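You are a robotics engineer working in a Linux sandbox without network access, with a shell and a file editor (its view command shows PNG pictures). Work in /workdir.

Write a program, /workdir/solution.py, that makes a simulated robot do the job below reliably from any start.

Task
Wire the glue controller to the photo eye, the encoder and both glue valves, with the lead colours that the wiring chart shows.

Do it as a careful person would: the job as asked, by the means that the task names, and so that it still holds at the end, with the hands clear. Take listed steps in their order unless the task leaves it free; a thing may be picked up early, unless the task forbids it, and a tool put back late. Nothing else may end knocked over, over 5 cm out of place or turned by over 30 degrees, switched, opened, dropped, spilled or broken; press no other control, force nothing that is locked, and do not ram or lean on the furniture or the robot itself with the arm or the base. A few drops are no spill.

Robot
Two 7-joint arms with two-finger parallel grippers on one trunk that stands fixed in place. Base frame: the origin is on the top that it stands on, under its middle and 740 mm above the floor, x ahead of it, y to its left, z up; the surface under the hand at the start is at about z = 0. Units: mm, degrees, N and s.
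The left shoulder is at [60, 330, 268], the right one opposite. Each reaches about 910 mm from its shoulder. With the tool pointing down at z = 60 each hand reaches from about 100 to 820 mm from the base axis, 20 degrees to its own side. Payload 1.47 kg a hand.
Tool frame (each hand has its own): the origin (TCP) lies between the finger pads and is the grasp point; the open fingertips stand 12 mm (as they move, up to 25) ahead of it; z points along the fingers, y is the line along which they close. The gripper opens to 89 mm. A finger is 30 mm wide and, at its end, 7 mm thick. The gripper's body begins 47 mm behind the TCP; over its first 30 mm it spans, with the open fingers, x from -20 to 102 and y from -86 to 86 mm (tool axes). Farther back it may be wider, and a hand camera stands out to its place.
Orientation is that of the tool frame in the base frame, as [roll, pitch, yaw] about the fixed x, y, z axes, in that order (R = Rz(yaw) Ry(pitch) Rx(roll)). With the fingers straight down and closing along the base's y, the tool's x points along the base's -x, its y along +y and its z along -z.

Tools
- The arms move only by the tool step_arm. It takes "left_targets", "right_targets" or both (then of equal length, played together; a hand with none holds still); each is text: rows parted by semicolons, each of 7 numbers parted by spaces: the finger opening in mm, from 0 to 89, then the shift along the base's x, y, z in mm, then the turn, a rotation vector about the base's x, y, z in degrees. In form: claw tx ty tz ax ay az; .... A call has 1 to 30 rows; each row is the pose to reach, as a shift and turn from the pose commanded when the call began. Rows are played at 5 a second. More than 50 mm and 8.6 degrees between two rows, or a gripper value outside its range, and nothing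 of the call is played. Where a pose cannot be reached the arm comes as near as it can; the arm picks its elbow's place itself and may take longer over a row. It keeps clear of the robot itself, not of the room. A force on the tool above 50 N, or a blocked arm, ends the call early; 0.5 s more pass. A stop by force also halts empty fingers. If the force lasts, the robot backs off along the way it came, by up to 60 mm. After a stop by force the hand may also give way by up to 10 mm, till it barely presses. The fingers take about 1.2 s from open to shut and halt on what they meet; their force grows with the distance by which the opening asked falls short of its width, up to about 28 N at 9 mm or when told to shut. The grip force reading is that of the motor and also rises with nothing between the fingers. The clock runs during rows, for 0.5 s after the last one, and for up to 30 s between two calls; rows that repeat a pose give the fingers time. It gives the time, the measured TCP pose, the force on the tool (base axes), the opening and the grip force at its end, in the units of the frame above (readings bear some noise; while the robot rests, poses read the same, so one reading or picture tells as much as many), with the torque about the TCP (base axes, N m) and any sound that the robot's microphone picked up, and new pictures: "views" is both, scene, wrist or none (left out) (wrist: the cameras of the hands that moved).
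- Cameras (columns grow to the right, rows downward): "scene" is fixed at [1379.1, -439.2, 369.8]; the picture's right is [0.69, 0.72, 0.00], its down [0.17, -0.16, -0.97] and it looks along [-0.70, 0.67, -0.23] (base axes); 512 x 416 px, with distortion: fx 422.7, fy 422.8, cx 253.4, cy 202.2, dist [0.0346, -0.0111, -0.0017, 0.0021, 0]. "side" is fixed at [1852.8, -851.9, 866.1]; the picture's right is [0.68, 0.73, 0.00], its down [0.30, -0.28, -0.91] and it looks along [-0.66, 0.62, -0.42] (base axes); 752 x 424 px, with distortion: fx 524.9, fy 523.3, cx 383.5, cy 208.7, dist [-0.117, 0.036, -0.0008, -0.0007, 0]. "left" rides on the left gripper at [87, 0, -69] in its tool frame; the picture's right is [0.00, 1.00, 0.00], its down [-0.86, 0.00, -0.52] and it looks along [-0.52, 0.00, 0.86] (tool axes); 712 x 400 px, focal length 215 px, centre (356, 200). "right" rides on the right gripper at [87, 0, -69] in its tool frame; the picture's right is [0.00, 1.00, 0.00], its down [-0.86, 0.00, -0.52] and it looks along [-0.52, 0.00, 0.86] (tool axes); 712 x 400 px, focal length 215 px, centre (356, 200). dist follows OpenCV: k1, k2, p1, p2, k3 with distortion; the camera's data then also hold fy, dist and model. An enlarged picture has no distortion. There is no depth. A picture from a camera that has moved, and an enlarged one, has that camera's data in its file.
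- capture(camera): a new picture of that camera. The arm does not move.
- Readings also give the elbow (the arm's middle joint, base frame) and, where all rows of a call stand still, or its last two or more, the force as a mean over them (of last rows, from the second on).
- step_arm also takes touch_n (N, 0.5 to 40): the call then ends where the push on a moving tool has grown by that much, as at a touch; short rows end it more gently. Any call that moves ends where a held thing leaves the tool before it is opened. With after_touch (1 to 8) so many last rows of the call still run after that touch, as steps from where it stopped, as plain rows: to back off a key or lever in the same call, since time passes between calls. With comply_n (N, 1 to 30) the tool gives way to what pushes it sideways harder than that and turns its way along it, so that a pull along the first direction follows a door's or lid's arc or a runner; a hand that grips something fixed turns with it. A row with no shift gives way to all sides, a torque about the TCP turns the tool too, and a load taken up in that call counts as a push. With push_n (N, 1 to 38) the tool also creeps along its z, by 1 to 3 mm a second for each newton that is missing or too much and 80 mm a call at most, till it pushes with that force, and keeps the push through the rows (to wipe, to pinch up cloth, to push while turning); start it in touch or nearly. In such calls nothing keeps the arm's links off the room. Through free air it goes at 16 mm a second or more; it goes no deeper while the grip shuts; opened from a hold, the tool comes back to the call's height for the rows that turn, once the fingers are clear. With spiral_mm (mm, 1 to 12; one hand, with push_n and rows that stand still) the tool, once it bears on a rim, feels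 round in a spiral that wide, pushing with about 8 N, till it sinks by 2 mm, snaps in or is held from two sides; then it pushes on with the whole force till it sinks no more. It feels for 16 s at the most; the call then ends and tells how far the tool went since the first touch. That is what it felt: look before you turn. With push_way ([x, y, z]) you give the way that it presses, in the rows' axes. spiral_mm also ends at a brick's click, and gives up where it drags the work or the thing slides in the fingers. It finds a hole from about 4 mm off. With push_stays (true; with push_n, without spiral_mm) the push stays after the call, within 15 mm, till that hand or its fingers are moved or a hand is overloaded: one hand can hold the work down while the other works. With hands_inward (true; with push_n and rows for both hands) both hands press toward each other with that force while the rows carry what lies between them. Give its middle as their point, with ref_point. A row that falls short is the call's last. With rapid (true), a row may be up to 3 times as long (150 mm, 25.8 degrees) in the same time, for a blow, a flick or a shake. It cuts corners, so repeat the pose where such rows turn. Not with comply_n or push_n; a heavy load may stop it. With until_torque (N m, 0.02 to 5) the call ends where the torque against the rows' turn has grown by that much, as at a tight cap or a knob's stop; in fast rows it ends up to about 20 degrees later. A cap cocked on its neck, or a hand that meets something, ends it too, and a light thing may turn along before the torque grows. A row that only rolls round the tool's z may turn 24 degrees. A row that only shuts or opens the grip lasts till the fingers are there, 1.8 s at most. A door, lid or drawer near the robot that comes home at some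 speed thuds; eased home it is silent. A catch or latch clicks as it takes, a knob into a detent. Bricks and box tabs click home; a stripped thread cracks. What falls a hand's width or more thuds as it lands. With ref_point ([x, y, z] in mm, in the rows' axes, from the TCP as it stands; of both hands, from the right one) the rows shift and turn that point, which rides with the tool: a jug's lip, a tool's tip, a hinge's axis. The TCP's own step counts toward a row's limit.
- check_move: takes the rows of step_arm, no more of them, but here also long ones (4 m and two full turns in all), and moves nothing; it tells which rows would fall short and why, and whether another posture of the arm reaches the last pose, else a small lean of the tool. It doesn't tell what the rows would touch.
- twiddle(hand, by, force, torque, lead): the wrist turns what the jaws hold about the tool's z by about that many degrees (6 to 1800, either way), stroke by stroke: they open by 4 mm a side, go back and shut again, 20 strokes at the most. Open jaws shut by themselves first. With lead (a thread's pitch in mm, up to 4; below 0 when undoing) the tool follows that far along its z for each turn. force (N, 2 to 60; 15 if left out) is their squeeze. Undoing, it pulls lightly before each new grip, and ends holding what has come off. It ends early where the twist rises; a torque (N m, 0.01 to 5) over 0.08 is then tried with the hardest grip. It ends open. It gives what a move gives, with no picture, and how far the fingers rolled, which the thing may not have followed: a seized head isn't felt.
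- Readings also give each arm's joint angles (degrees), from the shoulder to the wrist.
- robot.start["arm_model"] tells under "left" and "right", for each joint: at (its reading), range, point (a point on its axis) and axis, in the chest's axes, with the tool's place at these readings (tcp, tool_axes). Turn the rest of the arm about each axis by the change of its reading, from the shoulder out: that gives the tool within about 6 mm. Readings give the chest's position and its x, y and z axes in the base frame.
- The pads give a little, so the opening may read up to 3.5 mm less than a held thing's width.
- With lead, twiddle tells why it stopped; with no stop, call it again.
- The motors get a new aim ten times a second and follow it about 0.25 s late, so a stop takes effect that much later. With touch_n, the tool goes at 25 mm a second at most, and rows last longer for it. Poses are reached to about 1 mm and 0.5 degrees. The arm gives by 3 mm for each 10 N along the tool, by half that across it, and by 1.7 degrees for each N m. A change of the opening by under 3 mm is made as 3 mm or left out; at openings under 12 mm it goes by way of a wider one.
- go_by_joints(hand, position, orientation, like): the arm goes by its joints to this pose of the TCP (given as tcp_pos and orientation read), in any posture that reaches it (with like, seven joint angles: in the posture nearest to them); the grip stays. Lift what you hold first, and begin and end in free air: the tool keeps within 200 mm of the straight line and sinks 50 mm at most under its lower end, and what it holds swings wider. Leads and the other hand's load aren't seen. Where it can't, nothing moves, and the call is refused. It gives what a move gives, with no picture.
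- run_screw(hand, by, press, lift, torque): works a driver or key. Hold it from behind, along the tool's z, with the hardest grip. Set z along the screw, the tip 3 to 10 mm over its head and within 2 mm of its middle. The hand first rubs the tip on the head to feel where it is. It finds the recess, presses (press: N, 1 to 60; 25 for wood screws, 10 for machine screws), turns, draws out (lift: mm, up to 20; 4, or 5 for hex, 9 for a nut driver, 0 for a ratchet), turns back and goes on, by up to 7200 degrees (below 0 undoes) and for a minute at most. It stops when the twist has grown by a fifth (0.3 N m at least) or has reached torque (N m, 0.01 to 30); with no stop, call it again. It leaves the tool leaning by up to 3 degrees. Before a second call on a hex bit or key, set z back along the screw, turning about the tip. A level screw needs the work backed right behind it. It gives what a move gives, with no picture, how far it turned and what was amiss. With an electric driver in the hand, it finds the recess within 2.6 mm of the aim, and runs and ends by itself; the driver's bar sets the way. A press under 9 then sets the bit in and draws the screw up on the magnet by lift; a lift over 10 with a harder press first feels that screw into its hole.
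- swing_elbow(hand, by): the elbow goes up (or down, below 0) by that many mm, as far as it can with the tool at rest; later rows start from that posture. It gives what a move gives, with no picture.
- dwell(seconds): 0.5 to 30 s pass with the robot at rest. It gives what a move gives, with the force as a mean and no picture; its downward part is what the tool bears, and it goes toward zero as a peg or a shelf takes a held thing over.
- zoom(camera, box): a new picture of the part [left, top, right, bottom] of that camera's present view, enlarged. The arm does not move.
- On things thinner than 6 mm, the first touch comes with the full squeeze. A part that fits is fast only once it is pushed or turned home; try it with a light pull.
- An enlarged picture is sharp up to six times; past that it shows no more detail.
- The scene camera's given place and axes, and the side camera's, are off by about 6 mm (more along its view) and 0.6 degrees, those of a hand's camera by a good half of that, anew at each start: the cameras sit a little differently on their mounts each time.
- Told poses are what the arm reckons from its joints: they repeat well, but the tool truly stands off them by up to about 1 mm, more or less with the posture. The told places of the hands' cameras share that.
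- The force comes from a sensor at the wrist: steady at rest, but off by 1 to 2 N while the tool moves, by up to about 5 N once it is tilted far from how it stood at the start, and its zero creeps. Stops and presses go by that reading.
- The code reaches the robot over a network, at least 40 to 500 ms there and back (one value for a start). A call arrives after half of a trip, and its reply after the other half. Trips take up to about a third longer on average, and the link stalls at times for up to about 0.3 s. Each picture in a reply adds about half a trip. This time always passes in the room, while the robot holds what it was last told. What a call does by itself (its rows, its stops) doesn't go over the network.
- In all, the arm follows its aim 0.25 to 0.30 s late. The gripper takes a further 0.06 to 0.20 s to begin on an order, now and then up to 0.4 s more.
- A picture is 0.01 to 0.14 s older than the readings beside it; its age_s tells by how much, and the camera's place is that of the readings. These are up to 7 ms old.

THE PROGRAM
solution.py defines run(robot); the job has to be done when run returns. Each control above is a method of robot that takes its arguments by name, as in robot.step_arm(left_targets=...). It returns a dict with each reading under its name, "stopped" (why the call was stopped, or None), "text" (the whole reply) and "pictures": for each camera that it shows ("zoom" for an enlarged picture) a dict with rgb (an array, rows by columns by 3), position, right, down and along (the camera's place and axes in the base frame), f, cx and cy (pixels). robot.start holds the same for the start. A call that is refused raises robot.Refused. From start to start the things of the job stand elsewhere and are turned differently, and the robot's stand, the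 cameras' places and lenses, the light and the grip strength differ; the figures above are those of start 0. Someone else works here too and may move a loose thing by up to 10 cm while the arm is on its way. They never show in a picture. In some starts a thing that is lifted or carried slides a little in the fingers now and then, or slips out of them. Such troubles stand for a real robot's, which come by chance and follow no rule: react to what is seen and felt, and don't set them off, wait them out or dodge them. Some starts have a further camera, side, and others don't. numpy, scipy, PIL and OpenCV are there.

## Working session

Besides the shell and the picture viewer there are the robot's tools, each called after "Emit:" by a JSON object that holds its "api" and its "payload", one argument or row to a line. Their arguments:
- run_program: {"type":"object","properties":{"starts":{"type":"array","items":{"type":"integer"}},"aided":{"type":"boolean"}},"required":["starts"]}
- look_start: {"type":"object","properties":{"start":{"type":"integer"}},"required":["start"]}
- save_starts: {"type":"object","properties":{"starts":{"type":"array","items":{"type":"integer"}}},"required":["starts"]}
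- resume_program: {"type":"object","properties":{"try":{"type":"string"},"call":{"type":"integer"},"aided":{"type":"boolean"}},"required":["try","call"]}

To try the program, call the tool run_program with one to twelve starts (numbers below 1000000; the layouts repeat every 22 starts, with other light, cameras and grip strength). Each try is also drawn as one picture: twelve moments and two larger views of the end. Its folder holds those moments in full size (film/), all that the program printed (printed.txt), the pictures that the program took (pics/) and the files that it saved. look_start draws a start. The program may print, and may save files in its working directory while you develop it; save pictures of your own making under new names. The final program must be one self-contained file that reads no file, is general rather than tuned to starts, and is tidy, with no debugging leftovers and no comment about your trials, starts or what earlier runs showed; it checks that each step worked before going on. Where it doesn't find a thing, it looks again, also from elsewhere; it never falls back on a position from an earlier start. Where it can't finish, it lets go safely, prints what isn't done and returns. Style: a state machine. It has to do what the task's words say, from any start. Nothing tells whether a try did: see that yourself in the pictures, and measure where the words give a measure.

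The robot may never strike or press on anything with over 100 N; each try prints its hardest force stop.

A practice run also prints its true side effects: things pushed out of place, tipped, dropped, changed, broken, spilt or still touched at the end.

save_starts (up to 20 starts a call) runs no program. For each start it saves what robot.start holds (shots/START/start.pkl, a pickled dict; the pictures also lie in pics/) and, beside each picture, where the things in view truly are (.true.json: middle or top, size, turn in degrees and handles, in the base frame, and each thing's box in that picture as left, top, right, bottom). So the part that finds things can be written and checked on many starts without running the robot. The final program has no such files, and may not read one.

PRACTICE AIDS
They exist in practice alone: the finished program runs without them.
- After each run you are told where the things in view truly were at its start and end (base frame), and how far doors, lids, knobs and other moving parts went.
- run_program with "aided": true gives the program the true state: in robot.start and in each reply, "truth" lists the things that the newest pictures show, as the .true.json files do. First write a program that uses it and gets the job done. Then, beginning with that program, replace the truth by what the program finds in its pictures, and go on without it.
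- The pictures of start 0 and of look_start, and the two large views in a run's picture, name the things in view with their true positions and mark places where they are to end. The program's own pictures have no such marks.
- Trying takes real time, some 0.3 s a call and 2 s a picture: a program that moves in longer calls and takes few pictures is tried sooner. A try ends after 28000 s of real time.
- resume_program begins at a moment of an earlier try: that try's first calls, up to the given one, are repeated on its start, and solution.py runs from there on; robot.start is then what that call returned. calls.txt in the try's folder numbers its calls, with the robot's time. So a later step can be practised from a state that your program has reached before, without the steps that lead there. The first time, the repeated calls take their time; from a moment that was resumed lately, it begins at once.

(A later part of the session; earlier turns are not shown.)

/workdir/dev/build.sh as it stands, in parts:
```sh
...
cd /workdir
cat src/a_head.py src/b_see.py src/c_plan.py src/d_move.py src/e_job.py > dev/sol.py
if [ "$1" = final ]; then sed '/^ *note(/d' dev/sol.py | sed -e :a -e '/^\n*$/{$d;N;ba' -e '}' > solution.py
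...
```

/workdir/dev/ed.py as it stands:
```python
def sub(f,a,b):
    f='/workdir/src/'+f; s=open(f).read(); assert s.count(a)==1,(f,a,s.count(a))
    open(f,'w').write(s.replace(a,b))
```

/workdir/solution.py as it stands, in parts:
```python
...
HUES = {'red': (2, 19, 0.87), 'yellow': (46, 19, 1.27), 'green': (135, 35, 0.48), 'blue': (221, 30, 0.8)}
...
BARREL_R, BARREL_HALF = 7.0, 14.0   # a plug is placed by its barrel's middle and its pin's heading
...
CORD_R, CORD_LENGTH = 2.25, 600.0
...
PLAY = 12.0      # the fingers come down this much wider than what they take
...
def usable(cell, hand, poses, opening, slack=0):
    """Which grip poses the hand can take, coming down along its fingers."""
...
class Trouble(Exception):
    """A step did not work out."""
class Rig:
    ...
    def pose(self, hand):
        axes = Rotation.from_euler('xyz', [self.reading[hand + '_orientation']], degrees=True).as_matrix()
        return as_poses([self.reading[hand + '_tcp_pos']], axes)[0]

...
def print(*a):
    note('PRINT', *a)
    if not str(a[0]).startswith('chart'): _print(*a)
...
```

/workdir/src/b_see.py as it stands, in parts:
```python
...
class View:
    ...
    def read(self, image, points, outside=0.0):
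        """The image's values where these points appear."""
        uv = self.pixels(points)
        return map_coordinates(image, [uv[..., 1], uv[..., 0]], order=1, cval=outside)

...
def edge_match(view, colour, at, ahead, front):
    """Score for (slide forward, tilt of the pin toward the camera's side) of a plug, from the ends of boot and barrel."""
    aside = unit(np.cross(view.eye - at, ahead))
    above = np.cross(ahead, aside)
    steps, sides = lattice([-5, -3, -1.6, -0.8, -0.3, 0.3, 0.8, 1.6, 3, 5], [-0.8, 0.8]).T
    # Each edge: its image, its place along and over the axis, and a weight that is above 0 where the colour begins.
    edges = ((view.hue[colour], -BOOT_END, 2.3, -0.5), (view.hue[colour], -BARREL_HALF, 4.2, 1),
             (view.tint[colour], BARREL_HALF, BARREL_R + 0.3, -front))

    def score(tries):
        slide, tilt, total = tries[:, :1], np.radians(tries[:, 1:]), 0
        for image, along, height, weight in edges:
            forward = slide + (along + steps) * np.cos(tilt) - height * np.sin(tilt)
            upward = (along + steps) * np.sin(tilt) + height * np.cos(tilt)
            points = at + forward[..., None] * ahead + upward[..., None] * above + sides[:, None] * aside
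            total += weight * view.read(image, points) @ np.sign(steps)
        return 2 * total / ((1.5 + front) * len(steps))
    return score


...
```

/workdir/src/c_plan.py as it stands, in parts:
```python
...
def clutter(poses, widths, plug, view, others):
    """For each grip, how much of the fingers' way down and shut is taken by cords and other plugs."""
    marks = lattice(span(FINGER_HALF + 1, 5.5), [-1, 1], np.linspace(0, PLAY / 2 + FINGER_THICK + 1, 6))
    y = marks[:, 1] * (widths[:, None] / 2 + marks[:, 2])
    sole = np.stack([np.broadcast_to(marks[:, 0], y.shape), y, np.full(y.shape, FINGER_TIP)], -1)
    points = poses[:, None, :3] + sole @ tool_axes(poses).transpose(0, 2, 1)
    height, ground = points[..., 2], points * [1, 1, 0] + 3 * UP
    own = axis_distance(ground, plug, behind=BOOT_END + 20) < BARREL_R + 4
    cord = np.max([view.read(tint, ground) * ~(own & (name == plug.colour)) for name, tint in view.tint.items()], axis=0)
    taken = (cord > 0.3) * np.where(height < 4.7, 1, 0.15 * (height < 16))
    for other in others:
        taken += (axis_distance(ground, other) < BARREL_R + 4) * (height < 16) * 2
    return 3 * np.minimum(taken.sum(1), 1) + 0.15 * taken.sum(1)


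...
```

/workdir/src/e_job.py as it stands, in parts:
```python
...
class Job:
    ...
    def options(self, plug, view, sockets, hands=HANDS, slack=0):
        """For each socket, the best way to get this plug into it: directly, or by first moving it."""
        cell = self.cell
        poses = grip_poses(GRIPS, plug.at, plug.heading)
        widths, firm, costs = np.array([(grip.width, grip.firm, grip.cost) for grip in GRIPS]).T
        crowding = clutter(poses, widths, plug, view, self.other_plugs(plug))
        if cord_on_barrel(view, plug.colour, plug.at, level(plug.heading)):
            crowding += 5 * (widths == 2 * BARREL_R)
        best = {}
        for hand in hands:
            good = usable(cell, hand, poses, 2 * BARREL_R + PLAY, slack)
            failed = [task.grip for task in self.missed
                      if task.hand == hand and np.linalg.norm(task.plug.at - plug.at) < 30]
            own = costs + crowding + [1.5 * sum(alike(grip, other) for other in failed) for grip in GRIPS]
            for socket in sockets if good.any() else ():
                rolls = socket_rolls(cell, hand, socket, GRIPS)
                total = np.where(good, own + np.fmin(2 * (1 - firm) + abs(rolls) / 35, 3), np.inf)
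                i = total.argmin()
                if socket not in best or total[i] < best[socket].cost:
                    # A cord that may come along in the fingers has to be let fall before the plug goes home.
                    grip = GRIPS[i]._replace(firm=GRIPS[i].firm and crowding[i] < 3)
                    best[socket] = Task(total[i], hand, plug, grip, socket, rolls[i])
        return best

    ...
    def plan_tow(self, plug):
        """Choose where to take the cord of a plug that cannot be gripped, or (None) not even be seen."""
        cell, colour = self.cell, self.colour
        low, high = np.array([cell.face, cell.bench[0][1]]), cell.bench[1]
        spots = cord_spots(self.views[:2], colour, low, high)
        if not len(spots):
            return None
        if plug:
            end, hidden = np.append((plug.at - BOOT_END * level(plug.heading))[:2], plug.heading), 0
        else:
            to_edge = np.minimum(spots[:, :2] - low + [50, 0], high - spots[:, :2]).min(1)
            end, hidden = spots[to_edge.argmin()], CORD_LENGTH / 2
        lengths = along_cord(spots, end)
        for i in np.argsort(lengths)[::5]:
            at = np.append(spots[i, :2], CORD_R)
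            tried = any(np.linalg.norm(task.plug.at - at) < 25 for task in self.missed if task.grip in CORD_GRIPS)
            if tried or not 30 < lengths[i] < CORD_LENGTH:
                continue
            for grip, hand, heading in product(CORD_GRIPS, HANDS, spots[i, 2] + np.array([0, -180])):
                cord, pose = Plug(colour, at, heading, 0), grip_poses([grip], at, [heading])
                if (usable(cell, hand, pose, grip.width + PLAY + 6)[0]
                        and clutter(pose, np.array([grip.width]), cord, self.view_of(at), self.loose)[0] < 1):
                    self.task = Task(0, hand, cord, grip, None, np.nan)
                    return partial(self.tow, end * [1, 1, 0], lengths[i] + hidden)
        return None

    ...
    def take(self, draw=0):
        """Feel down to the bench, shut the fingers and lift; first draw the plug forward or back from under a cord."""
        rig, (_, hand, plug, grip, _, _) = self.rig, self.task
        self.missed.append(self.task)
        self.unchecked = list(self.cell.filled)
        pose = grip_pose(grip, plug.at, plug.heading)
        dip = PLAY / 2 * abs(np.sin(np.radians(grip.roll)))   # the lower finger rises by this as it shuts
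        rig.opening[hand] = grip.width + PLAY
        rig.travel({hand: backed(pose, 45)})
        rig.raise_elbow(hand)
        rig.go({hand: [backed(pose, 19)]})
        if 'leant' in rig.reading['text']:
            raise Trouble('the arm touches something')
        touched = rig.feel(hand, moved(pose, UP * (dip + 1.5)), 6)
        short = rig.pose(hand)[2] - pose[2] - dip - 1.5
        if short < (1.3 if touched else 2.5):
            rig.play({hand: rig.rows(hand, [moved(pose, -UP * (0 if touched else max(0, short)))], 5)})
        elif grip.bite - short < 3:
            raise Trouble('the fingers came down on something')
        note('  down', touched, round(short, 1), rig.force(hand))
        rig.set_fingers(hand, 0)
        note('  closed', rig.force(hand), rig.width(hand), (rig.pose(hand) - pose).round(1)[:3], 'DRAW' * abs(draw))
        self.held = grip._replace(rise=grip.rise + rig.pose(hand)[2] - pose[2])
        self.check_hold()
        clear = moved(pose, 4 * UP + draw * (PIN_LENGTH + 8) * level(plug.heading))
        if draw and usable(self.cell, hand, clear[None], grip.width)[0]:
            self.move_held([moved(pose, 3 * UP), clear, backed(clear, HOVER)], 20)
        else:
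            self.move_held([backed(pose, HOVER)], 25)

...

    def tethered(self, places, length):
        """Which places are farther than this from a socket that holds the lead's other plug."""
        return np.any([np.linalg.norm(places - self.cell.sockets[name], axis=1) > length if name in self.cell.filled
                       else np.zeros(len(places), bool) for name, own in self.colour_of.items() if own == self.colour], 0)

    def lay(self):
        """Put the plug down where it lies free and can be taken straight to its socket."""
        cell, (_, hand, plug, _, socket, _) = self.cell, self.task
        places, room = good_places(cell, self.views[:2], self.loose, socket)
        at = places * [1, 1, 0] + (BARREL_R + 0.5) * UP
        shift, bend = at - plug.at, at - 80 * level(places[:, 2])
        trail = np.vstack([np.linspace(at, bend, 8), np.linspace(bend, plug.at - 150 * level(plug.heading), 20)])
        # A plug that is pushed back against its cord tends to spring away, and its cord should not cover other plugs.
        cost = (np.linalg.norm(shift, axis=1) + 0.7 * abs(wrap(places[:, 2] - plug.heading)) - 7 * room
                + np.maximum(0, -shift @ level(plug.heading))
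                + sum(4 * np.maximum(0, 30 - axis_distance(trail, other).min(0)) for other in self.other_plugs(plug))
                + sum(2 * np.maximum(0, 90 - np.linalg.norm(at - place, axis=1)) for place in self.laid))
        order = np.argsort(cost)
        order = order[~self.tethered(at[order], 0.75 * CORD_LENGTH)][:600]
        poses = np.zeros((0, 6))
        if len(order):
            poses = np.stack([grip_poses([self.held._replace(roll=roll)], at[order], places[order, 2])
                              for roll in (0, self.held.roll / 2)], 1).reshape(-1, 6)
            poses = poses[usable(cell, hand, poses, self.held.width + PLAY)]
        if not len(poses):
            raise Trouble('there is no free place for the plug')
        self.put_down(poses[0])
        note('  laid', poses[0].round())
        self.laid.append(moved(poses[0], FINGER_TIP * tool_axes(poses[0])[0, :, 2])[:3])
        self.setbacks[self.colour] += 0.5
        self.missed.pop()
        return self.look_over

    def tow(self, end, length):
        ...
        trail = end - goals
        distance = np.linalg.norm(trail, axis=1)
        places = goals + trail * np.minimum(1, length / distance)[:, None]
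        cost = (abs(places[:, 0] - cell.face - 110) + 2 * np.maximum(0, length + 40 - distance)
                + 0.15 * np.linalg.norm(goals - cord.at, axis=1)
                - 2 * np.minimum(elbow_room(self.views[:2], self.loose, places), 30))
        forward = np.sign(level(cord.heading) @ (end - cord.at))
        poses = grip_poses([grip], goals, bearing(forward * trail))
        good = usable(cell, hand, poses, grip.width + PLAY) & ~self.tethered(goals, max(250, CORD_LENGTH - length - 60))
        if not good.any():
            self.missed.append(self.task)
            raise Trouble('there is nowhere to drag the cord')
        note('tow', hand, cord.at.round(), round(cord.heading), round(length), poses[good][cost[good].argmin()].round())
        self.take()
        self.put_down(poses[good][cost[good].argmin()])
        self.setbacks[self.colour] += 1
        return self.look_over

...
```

```bash
cd /workdir; cp -r src src_034; cd dev; python3 - <<'E'
from ed import sub
sub('e_job.py', "crowding += 5 * (widths == 2 * BARREL_R)", "crowding += 7 * (widths == 2 * BARREL_R)")
sub('e_job.py', """        self.held = grip._replace(rise=grip.rise + rig.pose(hand)[2] - pose[2])
""", """        off = rig.pose(hand)[:3] - pose[:3]
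        if np.linalg.norm(off[:2]) > 4.5:
            raise Trouble('something is caught under the fingers')
        self.held = grip._replace(rise=grip.rise + off[2])
""")
sub('e_job.py', '''    def tethered(self, places, length):
        """Which places are farther than this from a socket that holds the lead's other plug."""
        return np.any([np.linalg.norm(places - self.cell.sockets[name], axis=1) > length if name in self.cell.filled
                       else np.zeros(len(places), bool) for name, own in self.colour_of.items() if own == self.colour], 0)
''', '''    def tether(self, places):
        """How far places are from the socket that holds the lead's other plug; NaN while that one is loose, too."""
        filled = [self.cell.sockets[name] for name in self.cell.filled if self.colour_of[name] == self.colour]
        return np.linalg.norm(places - (filled[0] if filled else np.nan), axis=-1)
''')
sub('e_job.py', "order = order[~self.tethered(at[order], 0.75 * CORD_LENGTH)][:600]", "order = order[~(self.tether(at[order]) > 0.75 * CORD_LENGTH)][:600]")
sub('e_job.py', """        good = usable(cell, hand, poses, grip.width + PLAY) & ~self.tethered(goals, max(250, CORD_LENGTH - length - 60))
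""", """        taut = self.tether(goals) > max(250, CORD_LENGTH - length - 60)
        good = usable(cell, hand, poses, grip.width + PLAY) & ~taut
""")
sub('e_job.py', "            if tried or not 30 < lengths[i] < CORD_LENGTH:", "            if tried or self.tether(at) < 110 or not 30 < lengths[i] < CORD_LENGTH:")
E
cd ..; sh dev/build.sh final; python3 -m pyflakes solution.py 2>&1 | head; awk 'length>120{print FILENAME": "FNR": "length}' solution.py; wc -l solution.py; grep -n "note\|open(\|pickle\|truth" solution.py; sed -n '/^# -* the job/,$p' solution.py | sed -n '195,440p'
```

```text
python3.13: No module named pyflakes
solution.py: 319: 122
solution.py: 644: 121
1469 solution.py
1375:    def count_open(self, socket):
1394:            self.count_open(name)
1401:            self.count_open(name)
1416:            self.count_open(name)
1456:            self.count_open(self.doubtful)
                    grip = GRIPS[i]._replace(firm=GRIPS[i].firm and crowding[i] < 3)
                    best[socket] = Task(total[i], hand, plug, grip, socket, rolls[i])
        return best

    def plan(self):
        """Take the leads in their order, and of each first the plug that lies nearer to the devices."""
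        self.colour = self.leads_left()[0]
        sockets = self.open_sockets(self.colour)
        plugs = [plug for plug in self.loose if plug.colour == self.colour]
        ways = [{} if any(np.linalg.norm(plug.at - at) < 8 for at in self.cramped)
                else self.options(plug, self.view_of(plug.at), sockets) for plug in plugs]
        stuck = [plug for plug, way in zip(plugs, ways) if all(task.cost > TOW_COST for task in way.values())]
        for plug in stuck + [None] * (len(plugs) < len(sockets)):
            tow = self.plan_tow(plug)
            if tow:
                return tow
        ways = sorted(filter(None, ways), key=lambda way: min(t.plug.at[0] + 4 * t.cost for t in way.values()))
        if not ways:
            raise Trouble(f'the {self.colour} lead cannot be gripped' if plugs else f'a {self.colour} plug is missing')

        def cost(task):
            # Drawing the first plug far forward would swing the other one away.
            pull = (self.cell.sockets[task.socket] - task.plug.at) @ level(task.plug.heading)
            return task.cost + sum(other.cost + max(0, pull - 100) / 15
                                   for way in ways[1:] for name, other in way.items() if name != task.socket)

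        self.task = min(ways[0].values(), key=cost)
        return self.pick

    def plan_tow(self, plug):
        """Choose where to take the cord of a plug that cannot be gripped, or (None) not even be seen."""
        cell, colour = self.cell, self.colour
        low, high = np.array([cell.face, cell.bench[0][1]]), cell.bench[1]
        spots = cord_spots(self.views[:2], colour, low, high)
        if not len(spots):
            return None
        if plug:
            end, hidden = np.append((plug.at - BOOT_END * level(plug.heading))[:2], plug.heading), 0
        else:
            to_edge = np.minimum(spots[:, :2] - low + [50, 0], high - spots[:, :2]).min(1)
            end, hidden = spots[to_edge.argmin()], CORD_LENGTH / 2
        lengths = along_cord(spots, end)
        for i in np.argsort(lengths)[::5]:
            at = np.append(spots[i, :2], CORD_R)
            tried = any(np.linalg.norm(task.plug.at - at) < 25 for task in self.missed if task.grip in CORD_GRIPS)
            if tried or self.tether(at) < 110 or not 30 < lengths[i] < CORD_LENGTH:
                continue
            for grip, hand, heading in product(CORD_GRIPS, HANDS, spots[i, 2] + np.array([0, -180])):
                cord, pose = Plug(colour, at, heading, 0), grip_poses([grip], at, [heading])
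                if (usable(cell, hand, pose, grip.width + PLAY + 6)[0]
                        and clutter(pose, np.array([grip.width]), cord, self.view_of(at), self.loose)[0] < 1):
                    self.task = Task(0, hand, cord, grip, None, np.nan)
                    return partial(self.tow, end * [1, 1, 0], lengths[i] + hidden)
        return None

    # ---- handling a plug

    def hover(self, hand, pose, point):
        """Bring the hand over a grip pose, the other one out of its way, and take a close look at a point."""
        rig, idle = self.rig, HANDS[hand == 'left']
        rig.straighten()
        rig.travel({hand: self.cell.within_reach(hand, backed(pose, HOVER)), idle: PARK[idle]})
        return rig.look_at(hand, point)

    def pick(self):
        """Look at the plug from close above and take it."""
        rig, task, view = self.rig, self.task, None
        for _ in range(3):
            pose = grip_pose(task.grip, task.plug.at, task.plug.heading)
            if view and rig.miss(task.hand, backed(pose, HOVER)) < 25:
                break
            rig.opening[task.hand] = task.grip.width + PLAY
            view = self.hover(task.hand, pose, task.plug.at)
            seen = find_plugs(view, self.colour, task.plug.at - 30, task.plug.at + 30)
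            if not seen:
                self.phantoms.append(task.plug)
                raise Trouble('the plug is no longer where it was')
            plug = min(seen, key=lambda p: np.linalg.norm(p.at - task.plug.at))
            task = self.options(plug, view, [task.socket], [task.hand], slack=2).get(task.socket)
            if task is None:
                self.cramped.append(self.task.plug.at)
                raise Trouble('the plug cannot be gripped where it is')
        self.task = task
        covered, way = (cord_on_pin, -1) if task.grip.width == 2 * BARREL_R else (cord_on_barrel, 1)
        self.take(draw=way * covered(view, self.colour, task.plug.at, level(task.plug.heading)))
        return self.lay if np.isnan(task.roll) else self.insert

    def take(self, draw=0):
        """Feel down to the bench, shut the fingers and lift; first draw the plug forward or back from under a cord."""
        rig, (_, hand, plug, grip, _, _) = self.rig, self.task
        self.missed.append(self.task)
        self.unchecked = list(self.cell.filled)
        pose = grip_pose(grip, plug.at, plug.heading)
        dip = PLAY / 2 * abs(np.sin(np.radians(grip.roll)))   # the lower finger rises by this as it shuts
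        rig.opening[hand] = grip.width + PLAY
        rig.travel({hand: backed(pose, 45)})
        rig.raise_elbow(hand)
        rig.go({hand: [backed(pose, 19)]})
        if 'leant' in rig.reading['text']:
            raise Trouble('the arm touches something')
        touched = rig.feel(hand, moved(pose, UP * (dip + 1.5)), 6)
        short = rig.pose(hand)[2] - pose[2] - dip - 1.5
        if short < (1.3 if touched else 2.5):
            rig.play({hand: rig.rows(hand, [moved(pose, -UP * (0 if touched else max(0, short)))], 5)})
        elif grip.bite - short < 3:
            raise Trouble('the fingers came down on something')
        rig.set_fingers(hand, 0)
        off = rig.pose(hand)[:3] - pose[:3]
        if np.linalg.norm(off[:2]) > 4.5:
            raise Trouble('something is caught under the fingers')
        self.held = grip._replace(rise=grip.rise + off[2])
        self.check_hold()
        clear = moved(pose, 4 * UP + draw * (PIN_LENGTH + 8) * level(plug.heading))
        if draw and usable(self.cell, hand, clear[None], grip.width)[0]:
            self.move_held([moved(pose, 3 * UP), clear, backed(clear, HOVER)], 20)
        else:
            self.move_held([backed(pose, HOVER)], 25)

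    def holds(self):
        return -2.5 < self.rig.width(self.task.hand) - self.held.width < 1.2

    def check_hold(self):
        if not self.holds():
            self.held = None
            raise Trouble(f'the fingers do not hold the lead as they should ({self.rig.width(self.task.hand):.1f} mm)')

    def move_held(self, way, pace):
        """Move what the fingers hold, but stop before a cord that has snagged is pulled hard."""
        self.rig.go({self.task.hand: way}, pace, touch_n=12)
        self.check_hold()

    def held_plug(self):
        """The place and direction of the plug in the fingers."""
        pose, own = self.rig.pose(self.task.hand), grip_pose(self.held, np.zeros(3), 0)
        turn = tool_axes(pose)[0] @ tool_axes(own)[0].T
        return pose[:3] - turn @ own[:3], turn[:, 0]

    def carry(self, goal, *then):
        self.move_held(self.rig.route(self.task.hand, goal, held_outline(self.held)) + list(then), 32)

    def put_down(self, pose):
        rig, hand = self.rig, self.task.hand
        self.carry(backed(pose, HOVER), backed(pose, 45))
        rig.raise_elbow(hand)
        self.move_held([backed(pose, 15)], 32)
        rig.feel(hand, pose, 5)
        rig.set_fingers(hand, self.held.width + PLAY)
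        self.held = None
        rig.go({hand: [backed(pose, HOVER)]})

    def tether(self, places):
        """How far places are from the socket that holds the lead's other plug; NaN while that one is loose, too."""
        filled = [self.cell.sockets[name] for name in self.cell.filled if self.colour_of[name] == self.colour]
        return np.linalg.norm(places - (filled[0] if filled else np.nan), axis=-1)

    def lay(self):
        """Put the plug down where it lies free and can be taken straight to its socket."""
        cell, (_, hand, plug, _, socket, _) = self.cell, self.task
        places, room = good_places(cell, self.views[:2], self.loose, socket)
        at = places * [1, 1, 0] + (BARREL_R + 0.5) * UP
        shift, bend = at - plug.at, at - 80 * level(places[:, 2])
        trail = np.vstack([np.linspace(at, bend, 8), np.linspace(bend, plug.at - 150 * level(plug.heading), 20)])
        # A plug that is pushed back against its cord tends to spring away, and its cord should not cover other plugs.
        cost = (np.linalg.norm(shift, axis=1) + 0.7 * abs(wrap(places[:, 2] - plug.heading)) - 7 * room
                + np.maximum(0, -shift @ level(plug.heading))
                + sum(4 * np.maximum(0, 30 - axis_distance(trail, other).min(0)) for other in self.other_plugs(plug))
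                + sum(2 * np.maximum(0, 90 - np.linalg.norm(at - place, axis=1)) for place in self.laid))
        order = np.argsort(cost)
        order = order[~(self.tether(at[order]) > 0.75 * CORD_LENGTH)][:600]
        poses = np.zeros((0, 6))
        if len(order):
            poses = np.stack([grip_poses([self.held._replace(roll=roll)], at[order], places[order, 2])
                              for roll in (0, self.held.roll / 2)], 1).reshape(-1, 6)
            poses = poses[usable(cell, hand, poses, self.held.width + PLAY)]
        if not len(poses):
            raise Trouble('there is no free place for the plug')
        self.put_down(poses[0])
        self.laid.append(moved(poses[0], FINGER_TIP * tool_axes(poses[0])[0, :, 2])[:3])
        self.setbacks[self.colour] += 0.5
        self.missed.pop()
        return self.look_over

    def tow(self, end, length):
        """Take the cord, and drag the plug that trails this far behind into the open."""
        rig, cell, (_, hand, cord, grip, _, _) = self.rig, self.cell, self.task
        rig.opening[hand] = grip.width + PLAY
        view = self.hover(hand, grip_pose(grip, cord.at, cord.heading), cord.at)
        spots = cord_spots([view], self.colour, cord.at - 12, cord.at + 12)
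        if not len(spots):
            self.missed.append(self.task)
            raise Trouble('the cord is no longer where it was')
        gaps = np.linalg.norm(spots[:, :2] - cord.at[:2], axis=1)
        x, y, _ = spots[gaps < gaps.min() + 5].mean(0)
        turn = (spots[gaps.argmin(), 2] - cord.heading + 90) % 180 - 90
        cord = cord._replace(at=np.array([x, y, CORD_R]), heading=cord.heading + turn)
        self.task = self.task._replace(plug=cord)

        low, high = cell.bench
        goals = lattice(np.arange(cell.face + 70, high[0] - 50, 20), np.arange(low[1] + 50, high[1] - 50, 20), [12])
        trail = end - goals
        distance = np.linalg.norm(trail, axis=1)
        places = goals + trail * np.minimum(1, length / distance)[:, None]
        cost = (abs(places[:, 0] - cell.face - 110) + 2 * np.maximum(0, length + 40 - distance)
                + 0.15 * np.linalg.norm(goals - cord.at, axis=1)
                - 2 * np.minimum(elbow_room(self.views[:2], self.loose, places), 30))
        forward = np.sign(level(cord.heading) @ (end - cord.at))
        poses = grip_poses([grip], goals, bearing(forward * trail))
        taut = self.tether(goals) > max(250, CORD_LENGTH - length - 60)
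        good = usable(cell, hand, poses, grip.width + PLAY) & ~taut
        if not good.any():
            self.missed.append(self.task)
            raise Trouble('there is nowhere to drag the cord')
        self.take()
        self.put_down(poses[good][cost[good].argmin()])
        self.setbacks[self.colour] += 1
        return self.look_over

    def at_socket(self, grip, out, up=0):
        """The tool's pose with a plug that stands this far out from its seat."""
        seat = seat_of(self.cell.sockets[self.task.socket])
        return grip_pose(grip._replace(roll=self.task.roll), seat + [out, 0, up], 180.0)

    def way_to_go(self):
        """How far the plug in the fingers stands out from its seat."""
        return self.held_plug()[0][0] - seat_of(self.cell.sockets[self.task.socket])[0]

    def see_held(self):
        """Measure how the plug sits in the fingers; returns the view and the shift, or None if it is not seen."""
        view = self.rig.look(self.task.hand, FINGER_BOX)
        shift = shift_in_hand(view, self.colour, *self.held_plug())
        if shift is not None:
            self.held = slipped(self.held, *shift)
        return view, shift

    def line_up(self):
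        """Look at plug and socket, and correct the aim till the pin points at the hole."""
        rig, cell, (_, hand, _, grip, name, _) = self.rig, self.cell, self.task
        for _ in range(3):
            view, shift = self.see_held()
            if shift is None:
                raise Trouble('the plug cannot be seen in the fingers')
            if self.snags[name] < 3 and cord_on_pin(view, self.colour, *self.held_plug()):
                self.snags[name] += 1
                raise Trouble('a cord has caught on the pin')
            place, match = find_socket(view, cell.sockets[name], 7)
            aside = place[1] - cell.sockets[name][1] if match > 0.55 else 0
```

```bash
cd /workdir; sed -n '319p;644p' solution.py; cd dev; python3 - <<'E'
from ed import sub
sub('b_see.py', '"""Score for (slide forward, tilt of the pin toward the camera\'s side) of a plug, from the ends of boot and barrel."""',
    '"""Score for a plug\'s (slide forward, tilt of the pin toward the camera), from the ends of boot and barrel."""')
sub('c_plan.py', """    cord = np.max([view.read(tint, ground) * ~(own & (name == plug.colour)) for name, tint in view.tint.items()], axis=0)
""", """    cord = np.max([view.read(view.tint[name], ground) * ~(own & (name == plug.colour)) for name in HUES], axis=0)
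""")
E
cd ..; sh dev/build.sh final; awk 'length>120{print FILENAME": "FNR": "length}' solution.py; python3 - <<'E'
import ast,collections
src=open('/workdir/solution.py').read(); t=ast.parse(src)
used=collections.Counter()
for n in ast.walk(t):
    if isinstance(n,ast.Name) and isinstance(n.ctx,ast.Load): used[n.id]+=1
    if isinstance(n,ast.Attribute) and isinstance(n.ctx,ast.Load): used[n.attr]+=1
for n in ast.walk(t):
    if isinstance(n,(ast.FunctionDef,ast.ClassDef)) and not used[n.name] and not n.name.startswith('__'): print('unused def',n.name)
    if isinstance(n,ast.Attribute) and isinstance(n.ctx,ast.Store) and not used[n.attr]: print('unused attr',n.attr)
    if isinstance(n,(ast.Import,ast.ImportFrom)):
        for a in n.names:
            if not used[a.asname or a.name]: print('unused import',a.name)
    if isinstance(n,ast.FunctionDef):
        st={x.id for x in ast.walk(n) if isinstance(x,ast.Name) and isinstance(x.ctx,ast.Store)}|{a.arg for a in n.args.args}
        ld={x.id for x in ast.walk(n) if isinstance(x,ast.Name) and isinstance(x.ctx,ast.Load)}
        if st-ld-{'_','self'}: print('unused local',n.name,st-ld-{'_','self'})
for n in t.body:
    if isinstance(n,ast.Assign):
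        for x in ast.walk(n.targets[0]):
            if isinstance(x,ast.Name) and not used[x.id]: print('unused const',x.id)
E
grep -n "#" solution.py | grep -iv "^[0-9]*:# ---" | cut -c1-140 | head -60; md5sum solution.py
```

```text
    """Score for (slide forward, tilt of the pin toward the camera's side) of a plug, from the ends of boot and barrel."""
    cord = np.max([view.read(tint, ground) * ~(own & (name == plug.colour)) for name, tint in view.tint.items()], axis=0)
21:# The chart's rows from the top, which is also the order of the controller's sockets.
25:# Each colour's hue, the half width of its range, and its strength against the grey of the bench.
28:SOCKET_Z = 45.0          # height of the sockets; they all face along +x
30:BARREL_R, BARREL_HALF = 7.0, 14.0   # a plug is placed by its barrel's middle and its pin's heading
124:        self.hue = {name: near[name] * np.clip(saturation / 0.3 - 0.7, 0, 1) for name in HUES}   # also in shadow
163:        return (outside - inside).reshape(len(errors), 4, -1).mean(2)   # for the end and the side of each finger
196:    for lie in ((265, -60), (19, 38)):   # height of the title edge, slope of the page
323:    # Each edge: its image, its place along and over the axis, and a weight that is above 0 where the colour begins.
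457:    # The fingers have to point below the line of the forearm, or the wrist flips over.
551:# along, rise: the TCP's place along the plug's axis and over it; bite: how far the fingertips pass the axis;
552:# steady: good enough to set the pin into a socket; firm: good enough to push the plug home, too.
554:PLAY = 12.0      # the fingers come down this much wider than what they take
556:STAND_OFF, HALF_IN = PIN_LENGTH + 16, 12.0   # how far a plug stands out from its seat
719:        self.aim = {hand: self.pose(hand) for hand in HANDS}   # the poses last commanded
723:        self.snapped = False   # set whenever a snap is heard
883:# roll: the hand's roll about the plug at the socket; NaN if the plug first has to be moved.
886:# Parts of a hand camera's picture.
890:TOW_COST = 13.0       # a plug whose best grip is rated worse than this is pulled free by its cord
891:MOST_SETBACKS = 10    # for one lead
907:        self.colour_of = {}          # socket -> lead colour
909:        self.colour = self.task = None   # the lead in work, and what is being done with it
910:        self.held = None             # the grip as measured, while a plug is in the fingers
911:        self.setbacks = Counter()    # by lead colour
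912:        self.missed = []             # grips that failed
913:        self.phantoms = []           # seeming plugs that a close look did not bear out
914:        self.cramped = []            # places where a close look showed no room for the hand
915:        self.laid = []               # where the plug in work has been put down before
916:        self.doubtful = None         # a socket where a plug was put in but not heard to snap
917:        self.presses = 0             # how often that plug has been pressed since
918:        self.snags = Counter()       # by socket: how often a cord was seen on the pin
919:        self.unchecked = []          # filled sockets that have not been looked at since
955:    # ---- getting to know the place
962:        waiting = ['right', 'left'] * 2   # one arm may have to wait till the other is out of its way
1047:    # ---- deciding
1074:                    # A cord that may come along in the fingers has to be let fall before the plug goes home.
1096:            # Drawing the first plug far forward would swing the other one away.
1130:    # ---- handling a plug
1168:        dip = PLAY / 2 * abs(np.sin(np.radians(grip.roll)))   # the lower finger rises by this as it shuts
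1237:        # A plug that is pushed back against its cord tends to spring away, and its cord should not cover other plugs.
ff20b6727674fc48476027918604d99f  solution.py
```

Emit:
{"api": "run_program", "payload": {
  "starts": [92,93,94,95,96,97,98,99,100,101,102,103]
}}

```text
start 92: the program ran to its end; ended at 448 s after 245 calls; force stops 0; side effects: none; picture: runs/035_start92/film.png
truly, at the start (base frame, mm): yellow lead middle [633.0, -45.0, 3.0]; yellow plug middle [638.0, 145.0, 7.0], turned -157.0 degrees; yellow plug middle [687.0, 116.0, 7.0], turned -32.0 degrees; green lead middle [649.0, 472.0, 3.0]; green plug middle [639.0, 292.0, 7.0], turned -175.0 degrees; green plug middle [698.0, 286.0, 7.0], turned -169.0 degrees; red lead middle [712.0, 502.0, 3.0]; red plug middle [768.0, 330.0, 7.0], turned -164.0 degrees; red plug middle [822.0, 347.0, 7.0], turned -149.0 degrees; blue lead middle [794.0, -110.0, 3.0]; blue plug middle [791.0, 76.0, 7.0], turned -10.0 degrees; blue plug middle [847.0, 68.0, 7.0], turned -60.0 degrees; wiring chart middle [295.0, 126.0, 76.0], turned 89.0 degrees
truly, at the end (base frame, mm): yellow lead middle [690.0, -46.0, 14.0]; yellow plug middle [569.0, 123.0, 45.0], turned -88.0 degrees; yellow plug middle [569.0, -195.0, 45.0], turned 90.0 degrees; green lead middle [656.0, 418.0, 16.0]; green plug middle [569.0, 231.0, 45.0], turned 92.0 degrees; green plug middle [569.0, 495.0, 45.0], turned 92.0 degrees; red lead middle [700.0, 282.0, 18.0]; red plug middle [569.0, 365.0, 45.0], turned -92.0 degrees; red plug middle [569.0, 69.0, 45.0], turned 92.0 degrees; blue lead middle [644.0, -9.0, 23.0]; blue plug middle [569.0, 177.0, 45.0], turned 89.0 degrees; blue plug middle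 [569.0, -65.0, 45.0], turned 89.0 degrees
chart: GLUE 1 - red - VALVE A
chart: TRIGGER - yellow - PHOTO EYE
chart: GLUE 2 - blue - VALVE B
chart: SPEED - green - ENCODER
All four leads are plugged in.

start 93: the program ran to its end; ended at 449 s after 244 calls; force stops 0; side effects: none; picture: runs/035_start93/film.png
truly, at the start (base frame, mm): yellow lead middle [690.0, -199.0, 4.0]; yellow plug middle [612.0, -32.0, 7.0], turned 10.0 degrees; yellow plug middle [664.0, -14.0, 7.0], turned -179.0 degrees; green lead middle [661.0, 421.0, 3.0]; green plug middle [649.0, 232.0, 7.0], turned -46.0 degrees; green plug middle [701.0, 252.0, 7.0], turned -156.0 degrees; red lead middle [776.0, 505.0, 3.0]; red plug middle [758.0, 320.0, 7.0], turned -175.0 degrees; red plug middle [814.0, 323.0, 7.0], turned -172.0 degrees; blue lead middle [702.0, -126.0, 4.0]; blue plug middle [750.0, 53.0, 7.0], turned -24.0 degrees; blue plug middle [798.0, 33.0, 7.0], turned -21.0 degrees; wiring chart middle [316.0, 87.0, 133.0], turned 99.0 degrees
truly, at the end (base frame, mm): yellow lead middle [700.0, -32.0, 15.0]; yellow plug middle [569.0, -195.0, 45.0], turned -90.0 degrees; yellow plug middle [569.0, 123.0, 45.0], turned -88.0 degrees; green lead middle [707.0, 376.0, 16.0]; green plug middle [569.0, 231.0, 45.0], turned 92.0 degrees; green plug middle [569.0, 495.0, 45.0], turned 91.0 degrees; red lead middle [735.0, 217.0, 16.0]; red plug middle [569.0, 365.0, 45.0], turned 91.0 degrees; red plug middle [569.0, 69.0, 45.0], turned 90.0 degrees; blue lead middle [719.0, 29.0, 18.0]; blue plug middle [569.0, -65.0, 45.0], turned 89.0 degrees; blue plug middle [569.0, 177.0, 45.0], turned 88.0 degrees
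chart: GLUE 1 - red - VALVE A
chart: TRIGGER - yellow - PHOTO EYE
chart: GLUE 2 - blue - VALVE B
chart: SPEED - green - ENCODER
All four leads are plugged in.

start 94: the program ran to its end; ended at 551 s after 306 calls; force stops 0; side effects: none; picture: runs/035_start94/film.png
truly, at the start (base frame, mm): yellow lead middle [620.0, -147.0, 3.0]; yellow plug middle [586.0, 39.0, 7.0], turned -144.0 degrees; yellow plug middle [639.0, 21.0, 7.0], turned -21.0 degrees; green lead middle [670.0, 366.0, 4.0]; green plug middle [604.0, 191.0, 7.0], turned 169.0 degrees; green plug middle [659.0, 181.0, 7.0], turned 169.0 degrees; red lead middle [732.0, 481.0, 3.0]; red plug middle [773.0, 301.0, 7.0], turned 0.0 degrees; red plug middle [822.0, 318.0, 7.0], turned -155.0 degrees; blue lead middle [858.0, -120.0, -1.0]; blue plug middle [778.0, 47.0, 7.0], turned 17.0 degrees; blue plug middle [833.0, 65.0, 7.0], turned 17.0 degrees; wiring chart middle [311.0, -11.0, 133.0], turned 88.0 degrees
truly, at the end (base frame, mm): yellow lead middle [730.0, -17.0, 17.0]; yellow plug middle [569.0, -195.0, 45.0], turned -89.0 degrees; yellow plug middle [570.0, 123.0, 45.0], turned -90.0 degrees; green lead middle [650.0, 426.0, 20.0]; green plug middle [569.0, 495.0, 45.0], turned 88.0 degrees; green plug middle [569.0, 231.0, 45.0], turned 93.0 degrees; red lead middle [734.0, 224.0, 15.0]; red plug middle [569.0, 365.0, 45.0], turned 92.0 degrees; red plug middle [569.0, 69.0, 45.0], turned 92.0 degrees; blue lead middle [738.0, 28.0, 17.0]; blue plug middle [569.0, -65.0, 45.0], turned 89.0 degrees; blue plug middle [569.0, 177.0, 45.0], turned 90.0 degrees
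chart: GLUE 1 - red - VALVE A
chart: TRIGGER - yellow - PHOTO EYE
chart: GLUE 2 - blue - VALVE B
chart: SPEED - green - ENCODER
Setback: a cord has caught on the pin
All four leads are plugged in.

start 95: the program ran to its end; ended at 438 s after 261 calls; force stops 0; side effects: none; picture: runs/035_start95/film.png
truly, at the start (base frame, mm): yellow lead middle [641.0, -207.0, 3.0]; yellow plug middle [638.0, -17.0, 7.0], turned -160.0 degrees; yellow plug middle [688.0, -44.0, 7.0], turned -29.0 degrees; green lead middle [744.0, 400.0, 4.0]; green plug middle [635.0, 249.0, 7.0], turned -20.0 degrees; green plug middle [685.0, 224.0, 7.0], turned 54.0 degrees; red lead middle [690.0, 298.0, 3.0]; red plug middle [639.0, 119.0, 7.0], turned 176.0 degrees; red plug middle [695.0, 113.0, 7.0], turned 176.0 degrees; blue lead middle [749.0, -140.0, 3.0]; blue plug middle [781.0, 43.0, 7.0], turned -20.0 degrees; blue plug middle [834.0, 26.0, 7.0], turned -69.0 degrees; wiring chart middle [293.0, -25.0, 133.0], turned 89.0 degrees
truly, at the end (base frame, mm): yellow lead middle [623.0, -89.0, 14.0]; yellow plug middle [569.0, 123.0, 45.0], turned 88.0 degrees; yellow plug middle [569.0, -195.0, 45.0], turned 90.0 degrees; green lead middle [719.0, 363.0, 17.0]; green plug middle [569.0, 231.0, 45.0], turned 91.0 degrees; green plug middle [569.0, 495.0, 45.0], turned 90.0 degrees; red lead middle [669.0, 252.0, 18.0]; red plug middle [569.0, 69.0, 45.0], turned 95.0 degrees; red plug middle [569.0, 365.0, 45.0], turned 90.0 degrees; blue lead middle [636.0, -14.0, 20.0]; blue plug middle [569.0, 177.0, 45.0], turned 89.0 degrees; blue plug middle [569.0, -65.0, 45.0], turned 89.0 degrees
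chart: GLUE 1 - red - VALVE A
chart: TRIGGER - yellow - PHOTO EYE
chart: GLUE 2 - blue - VALVE B
chart: SPEED - green - ENCODER
All four leads are plugged in.

start 96: the program ran to its end; ended at 501 s after 225 calls; force stops 0; side effects: none; picture: runs/035_start96/film.png
truly, at the start (base frame, mm): yellow lead middle [692.0, -53.0, 3.0]; yellow plug middle [626.0, 121.0, 7.0], turned -136.0 degrees; yellow plug middle [681.0, 133.0, 7.0], turned 10.0 degrees; green lead middle [639.0, 490.0, 3.0]; green plug middle [652.0, 301.0, 7.0], turned -47.0 degrees; green plug middle [698.0, 332.0, 7.0], turned -143.0 degrees; red lead middle [771.0, 485.0, 3.0]; red plug middle [753.0, 300.0, 7.0], turned -175.0 degrees; red plug middle [809.0, 303.0, 7.0], turned -172.0 degrees; blue lead middle [818.0, -31.0, 3.0]; blue plug middle [742.0, 139.0, 7.0], turned 13.0 degrees; blue plug middle [795.0, 154.0, 7.0], turned -36.0 degrees; wiring chart middle [312.0, 54.0, 133.0], turned 95.0 degrees
truly, at the end (base frame, mm): yellow lead middle [732.0, -41.0, 16.0]; yellow plug middle [569.0, -195.0, 45.0], turned -74.0 degrees; yellow plug middle [569.0, 123.0, 45.0], turned 90.0 degrees; green lead middle [663.0, 415.0, 16.0]; green plug middle [569.0, 231.0, 45.0], turned -94.0 degrees; green plug middle [569.0, 495.0, 45.0], turned 90.0 degrees; red lead middle [711.0, 165.0, 24.0]; red plug middle [569.0, 365.0, 45.0], turned 96.0 degrees; red plug middle [569.0, 69.0, 45.0], turned 92.0 degrees; blue lead middle [741.0, 51.0, 18.0]; blue plug middle [569.0, -65.0, 45.0], turned 90.0 degrees; blue plug middle [569.0, 177.0, 45.0], turned 91.0 degrees
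chart: GLUE 1 - red - VALVE A
chart: TRIGGER - yellow - PHOTO EYE
chart: GLUE 2 - blue - VALVE B
chart: SPEED - green - ENCODER
All four leads are plugged in.

start 97: the program ran to its end; ended at 476 s after 226 calls; force stops 0; side effects: none; picture: runs/035_start97/film.png
truly, at the start (base frame, mm): yellow lead middle [656.0, -87.0, 3.0]; yellow plug middle [634.0, 102.0, 7.0], turned -158.0 degrees; yellow plug middle [687.0, 84.0, 7.0], turned -20.0 degrees; green lead middle [769.0, 462.0, 3.0]; green plug middle [657.0, 316.0, 7.0], turned 159.0 degrees; green plug middle [705.0, 286.0, 7.0], turned 157.0 degrees; red lead middle [742.0, 484.0, 4.0]; red plug middle [763.0, 299.0, 7.0], turned 36.0 degrees; red plug middle [818.0, 316.0, 7.0], turned -168.0 degrees; blue lead middle [770.0, -137.0, 3.0]; blue plug middle [738.0, 46.0, 7.0], turned -1.0 degrees; blue plug middle [794.0, 48.0, 7.0], turned -51.0 degrees
truly, at the end (base frame, mm): yellow lead middle [726.0, 40.0, 18.0]; yellow plug middle [569.0, -145.0, 45.0], turned 86.0 degrees; yellow plug middle [569.0, 173.0, 45.0], turned 87.0 degrees; green lead middle [697.0, 377.0, 16.0]; green plug middle [569.0, 281.0, 45.0], turned 92.0 degrees; green plug middle [569.0, 545.0, 45.0], turned -94.0 degrees; red lead middle [720.0, 310.0, 18.0]; red plug middle [569.0, 415.0, 45.0], turned 91.0 degrees; red plug middle [569.0, 119.0, 45.0], turned 91.0 degrees; blue lead middle [738.0, 83.0, 16.0]; blue plug middle [569.0, -15.0, 45.0], turned 87.0 degrees; blue plug middle [569.0, 227.0, 45.0], turned -90.0 degrees
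chart: GLUE 1 - red - VALVE A
chart: TRIGGER - yellow - PHOTO EYE
chart: GLUE 2 - blue - VALVE B
chart: SPEED - green - ENCODER
All four leads are plugged in.

start 98: the program ran to its end; ended at 433 s after 248 calls; force stops 0; side effects: none; picture: runs/035_start98/film.png
truly, at the start (base frame, mm): yellow lead middle [680.0, -163.0, 3.0]; yellow plug middle [613.0, 14.0, 7.0], turned -165.0 degrees; yellow plug middle [666.0, 18.0, 7.0], turned -176.0 degrees; green lead middle [648.0, 476.0, 3.0]; green plug middle [642.0, 287.0, 7.0], turned -53.0 degrees; green plug middle [692.0, 312.0, 7.0], turned -150.0 degrees; red lead middle [804.0, 402.0, 3.0]; red plug middle [753.0, 223.0, 7.0], turned 175.0 degrees; red plug middle [809.0, 216.0, 7.0], turned 178.0 degrees; blue lead middle [736.0, -181.0, 3.0]; blue plug middle [737.0, 5.0, 7.0], turned -4.0 degrees; blue plug middle [792.0, -3.0, 7.0], turned -10.0 degrees; wiring chart middle [336.0, -26.0, 133.0], turned 105.0 degrees
truly, at the end (base frame, mm): yellow lead middle [726.0, -31.0, 17.0]; yellow plug middle [569.0, -195.0, 45.0], turned -89.0 degrees; yellow plug middle [569.0, 123.0, 45.0], turned 88.0 degrees; green lead middle [701.0, 381.0, 15.0]; green plug middle [569.0, 231.0, 45.0], turned -99.0 degrees; green plug middle [569.0, 495.0, 45.0], turned 90.0 degrees; red lead middle [735.0, 219.0, 16.0]; red plug middle [569.0, 365.0, 45.0], turned 91.0 degrees; red plug middle [569.0, 69.0, 45.0], turned 123.0 degrees; blue lead middle [731.0, 12.0, 19.0]; blue plug middle [569.0, -65.0, 45.0], turned 87.0 degrees; blue plug middle [569.0, 177.0, 45.0], turned 89.0 degrees
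chart: GLUE 1 - red - VALVE A
chart: TRIGGER - yellow - PHOTO EYE
chart: GLUE 2 - blue - VALVE B
chart: SPEED - green - ENCODER
Setback: the fingers came down on something
All four leads are plugged in.

start 99: the program ran to its end; ended at 428 s after 241 calls; force stops 0; side effects: none; picture: runs/035_start99/film.png
truly, at the start (base frame, mm): yellow lead middle [613.0, -203.0, 3.0]; yellow plug middle [617.0, -15.0, 7.0], turned -152.0 degrees; yellow plug middle [663.0, -49.0, 7.0], turned -38.0 degrees; green lead middle [627.0, 468.0, 2.0]; green plug middle [628.0, 281.0, 7.0], turned 2.0 degrees; green plug middle [683.0, 295.0, 7.0], turned -164.0 degrees; red lead middle [741.0, 430.0, 3.0]; red plug middle [731.0, 244.0, 7.0], turned -172.0 degrees; red plug middle [787.0, 249.0, 7.0], turned -170.0 degrees; blue lead middle [836.0, -118.0, 2.0]; blue plug middle [744.0, 44.0, 7.0], turned 21.0 degrees; blue plug middle [796.0, 64.0, 7.0], turned 21.0 degrees; wiring chart middle [285.0, -12.0, 133.0], turned 91.0 degrees
truly, at the end (base frame, mm): yellow lead middle [726.0, -12.0, 17.0]; yellow plug middle [569.0, -195.0, 45.0], turned -89.0 degrees; yellow plug middle [569.0, 123.0, 45.0], turned 89.0 degrees; green lead middle [649.0, 431.0, 16.0]; green plug middle [569.0, 231.0, 45.0], turned -91.0 degrees; green plug middle [569.0, 495.0, 45.0], turned 92.0 degrees; red lead middle [734.0, 221.0, 16.0]; red plug middle [569.0, 365.0, 45.0], turned 92.0 degrees; red plug middle [569.0, 69.0, 45.0], turned -92.0 degrees; blue lead middle [739.0, 34.0, 16.0]; blue plug middle [569.0, -65.0, 45.0], turned 90.0 degrees; blue plug middle [569.0, 177.0, 45.0], turned -90.0 degrees
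chart: GLUE 1 - red - VALVE A
chart: TRIGGER - yellow - PHOTO EYE
chart: GLUE 2 - blue - VALVE B
chart: SPEED - green - ENCODER
All four leads are plugged in.

start 100: the program ran to its end; ended at 585 s after 312 calls; force stops 0; side effects: none; picture: runs/035_start100/film.png
truly, at the start (base frame, mm): yellow lead middle [721.0, -109.0, 3.0]; yellow plug middle [674.0, 63.0, 7.0], turned 6.0 degrees; yellow plug middle [716.0, 77.0, 7.0], turned -10.0 degrees; green lead middle [613.0, 481.0, 4.0]; green plug middle [604.0, 293.0, 7.0], turned 13.0 degrees; green plug middle [657.0, 312.0, 7.0], turned -158.0 degrees; red lead middle [701.0, 497.0, 3.0]; red plug middle [741.0, 315.0, 7.0], turned -156.0 degrees; red plug middle [793.0, 335.0, 7.0], turned -154.0 degrees; blue lead middle [774.0, -133.0, 3.0]; blue plug middle [772.0, 53.0, 7.0], turned 174.0 degrees; blue plug middle [830.0, 45.0, 7.0], turned -14.0 degrees; wiring chart middle [297.0, 81.0, 133.0], turned 93.0 degrees
truly, at the end (base frame, mm): yellow lead middle [715.0, -16.0, 23.0]; yellow plug middle [569.0, -195.0, 45.0], turned 89.0 degrees; yellow plug middle [569.0, 123.0, 45.0], turned -87.0 degrees; green lead middle [698.0, 375.0, 20.0]; green plug middle [569.0, 231.0, 45.0], turned 92.0 degrees; green plug middle [569.0, 495.0, 45.0], turned -91.0 degrees; red lead middle [731.0, 229.0, 15.0]; red plug middle [569.0, 365.0, 45.0], turned 91.0 degrees; red plug middle [569.0, 69.0, 45.0], turned -91.0 degrees; blue lead middle [741.0, 50.0, 15.0]; blue plug middle [569.0, -65.0, 45.0], turned 89.0 degrees; blue plug middle [569.0, 177.0, 45.0], turned -90.0 degrees
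chart: GLUE 1 - red - VALVE A
chart: TRIGGER - yellow - PHOTO EYE
chart: GLUE 2 - blue - VALVE B
chart: SPEED - green - ENCODER
Setback: a move was stopped: stopped in row 3 (left hand): the force on the tool changed by as much as was asked; the commanded pose now lies on the row's line, as far along as the tool got
Setback: a move was stopped: stopped in row 2 (left hand): the force on the tool changed by as much as was asked; the commanded pose now lies on the row's line, as far along as the tool got
Setback: the fingers do not hold the lead as they should (5.3 mm)
All four leads are plugged in.

start 101: the program ran to its end; ended at 468 s after 235 calls; force stops 0; side effects: none; picture: runs/035_start101/film.png
truly, at the start (base frame, mm): yellow lead middle [654.0, -85.0, 3.0]; yellow plug middle [672.0, 104.0, 7.0], turned -164.0 degrees; yellow plug middle [720.0, 73.0, 7.0], turned -34.0 degrees; green lead middle [632.0, 438.0, 3.0]; green plug middle [640.0, 252.0, 7.0], turned -32.0 degrees; green plug middle [695.0, 263.0, 7.0], turned -164.0 degrees; red lead middle [746.0, 393.0, 3.0]; red plug middle [754.0, 207.0, 7.0], turned -166.0 degrees; red plug middle [809.0, 218.0, 7.0], turned -164.0 degrees; blue lead middle [831.0, -90.0, 3.0]; blue plug middle [791.0, 91.0, 7.0], turned 2.0 degrees; blue plug middle [846.0, 95.0, 7.0], turned -48.0 degrees; wiring chart middle [328.0, 28.0, 133.0], turned 100.0 degrees
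truly, at the end (base frame, mm): yellow lead middle [662.0, -73.0, 15.0]; yellow plug middle [569.0, 123.0, 45.0], turned 88.0 degrees; yellow plug middle [569.0, -195.0, 45.0], turned 90.0 degrees; green lead middle [645.0, 426.0, 17.0]; green plug middle [569.0, 231.0, 45.0], turned -120.0 degrees; green plug middle [569.0, 495.0, 45.0], turned 88.0 degrees; red lead middle [735.0, 220.0, 16.0]; red plug middle [569.0, 365.0, 45.0], turned -93.0 degrees; red plug middle [569.0, 69.0, 45.0], turned 97.0 degrees; blue lead middle [741.0, 51.0, 16.0]; blue plug middle [569.0, -65.0, 45.0], turned 89.0 degrees; blue plug middle [569.0, 177.0, 45.0], turned -90.0 degrees
chart: GLUE 1 - red - VALVE A
chart: TRIGGER - yellow - PHOTO EYE
chart: GLUE 2 - blue - VALVE B
chart: SPEED - green - ENCODER
All four leads are plugged in.

start 102: the simulator could not run this start; take another

start 103: the program ran to its end; ended at 659 s after 304 calls; force stops 0; side effects: none; picture: runs/035_start103/film.png
truly, at the start (base frame, mm): yellow lead middle [674.0, -74.0, 3.0]; yellow plug middle [605.0, 99.0, 7.0], turned -135.0 degrees; yellow plug middle [660.0, 112.0, 7.0], turned 11.0 degrees; green lead middle [673.0, 483.0, 3.0]; green plug middle [575.0, 317.0, 7.0], turned -32.0 degrees; green plug middle [630.0, 311.0, 7.0], turned -16.0 degrees; red lead middle [689.0, 323.0, 3.0]; red plug middle [719.0, 139.0, 7.0], turned -159.0 degrees; red plug middle [773.0, 156.0, 7.0], turned -153.0 degrees; blue lead middle [831.0, -168.0, 3.0]; blue plug middle [762.0, 5.0, 7.0], turned 11.0 degrees; blue plug middle [816.0, 18.0, 7.0], turned -64.0 degrees; wiring chart middle [274.0, -26.0, 133.0], turned 89.0 degrees
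truly, at the end (base frame, mm): yellow lead middle [706.0, -38.0, 15.0]; yellow plug middle [569.0, 123.0, 45.0], turned -90.0 degrees; yellow plug middle [569.0, -195.0, 45.0], turned 88.0 degrees; green lead middle [710.0, 369.0, 17.0]; green plug middle [569.0, 231.0, 45.0], turned -91.0 degrees; green plug middle [569.0, 495.0, 45.0], turned -91.0 degrees; red lead middle [647.0, 273.0, 18.0]; red plug middle [569.0, 69.0, 45.0], turned 93.0 degrees; red plug middle [569.0, 365.0, 45.0], turned 91.0 degrees; blue lead middle [737.0, 29.0, 16.0]; blue plug middle [569.0, -65.0, 45.0], turned 90.0 degrees; blue plug middle [569.0, 177.0, 45.0], turned -90.0 degrees
chart: GLUE 1 - red - VALVE A
chart: TRIGGER - yellow - PHOTO EYE
chart: GLUE 2 - blue - VALVE B
chart: SPEED - green - ENCODER
All four leads are plugged in.
```

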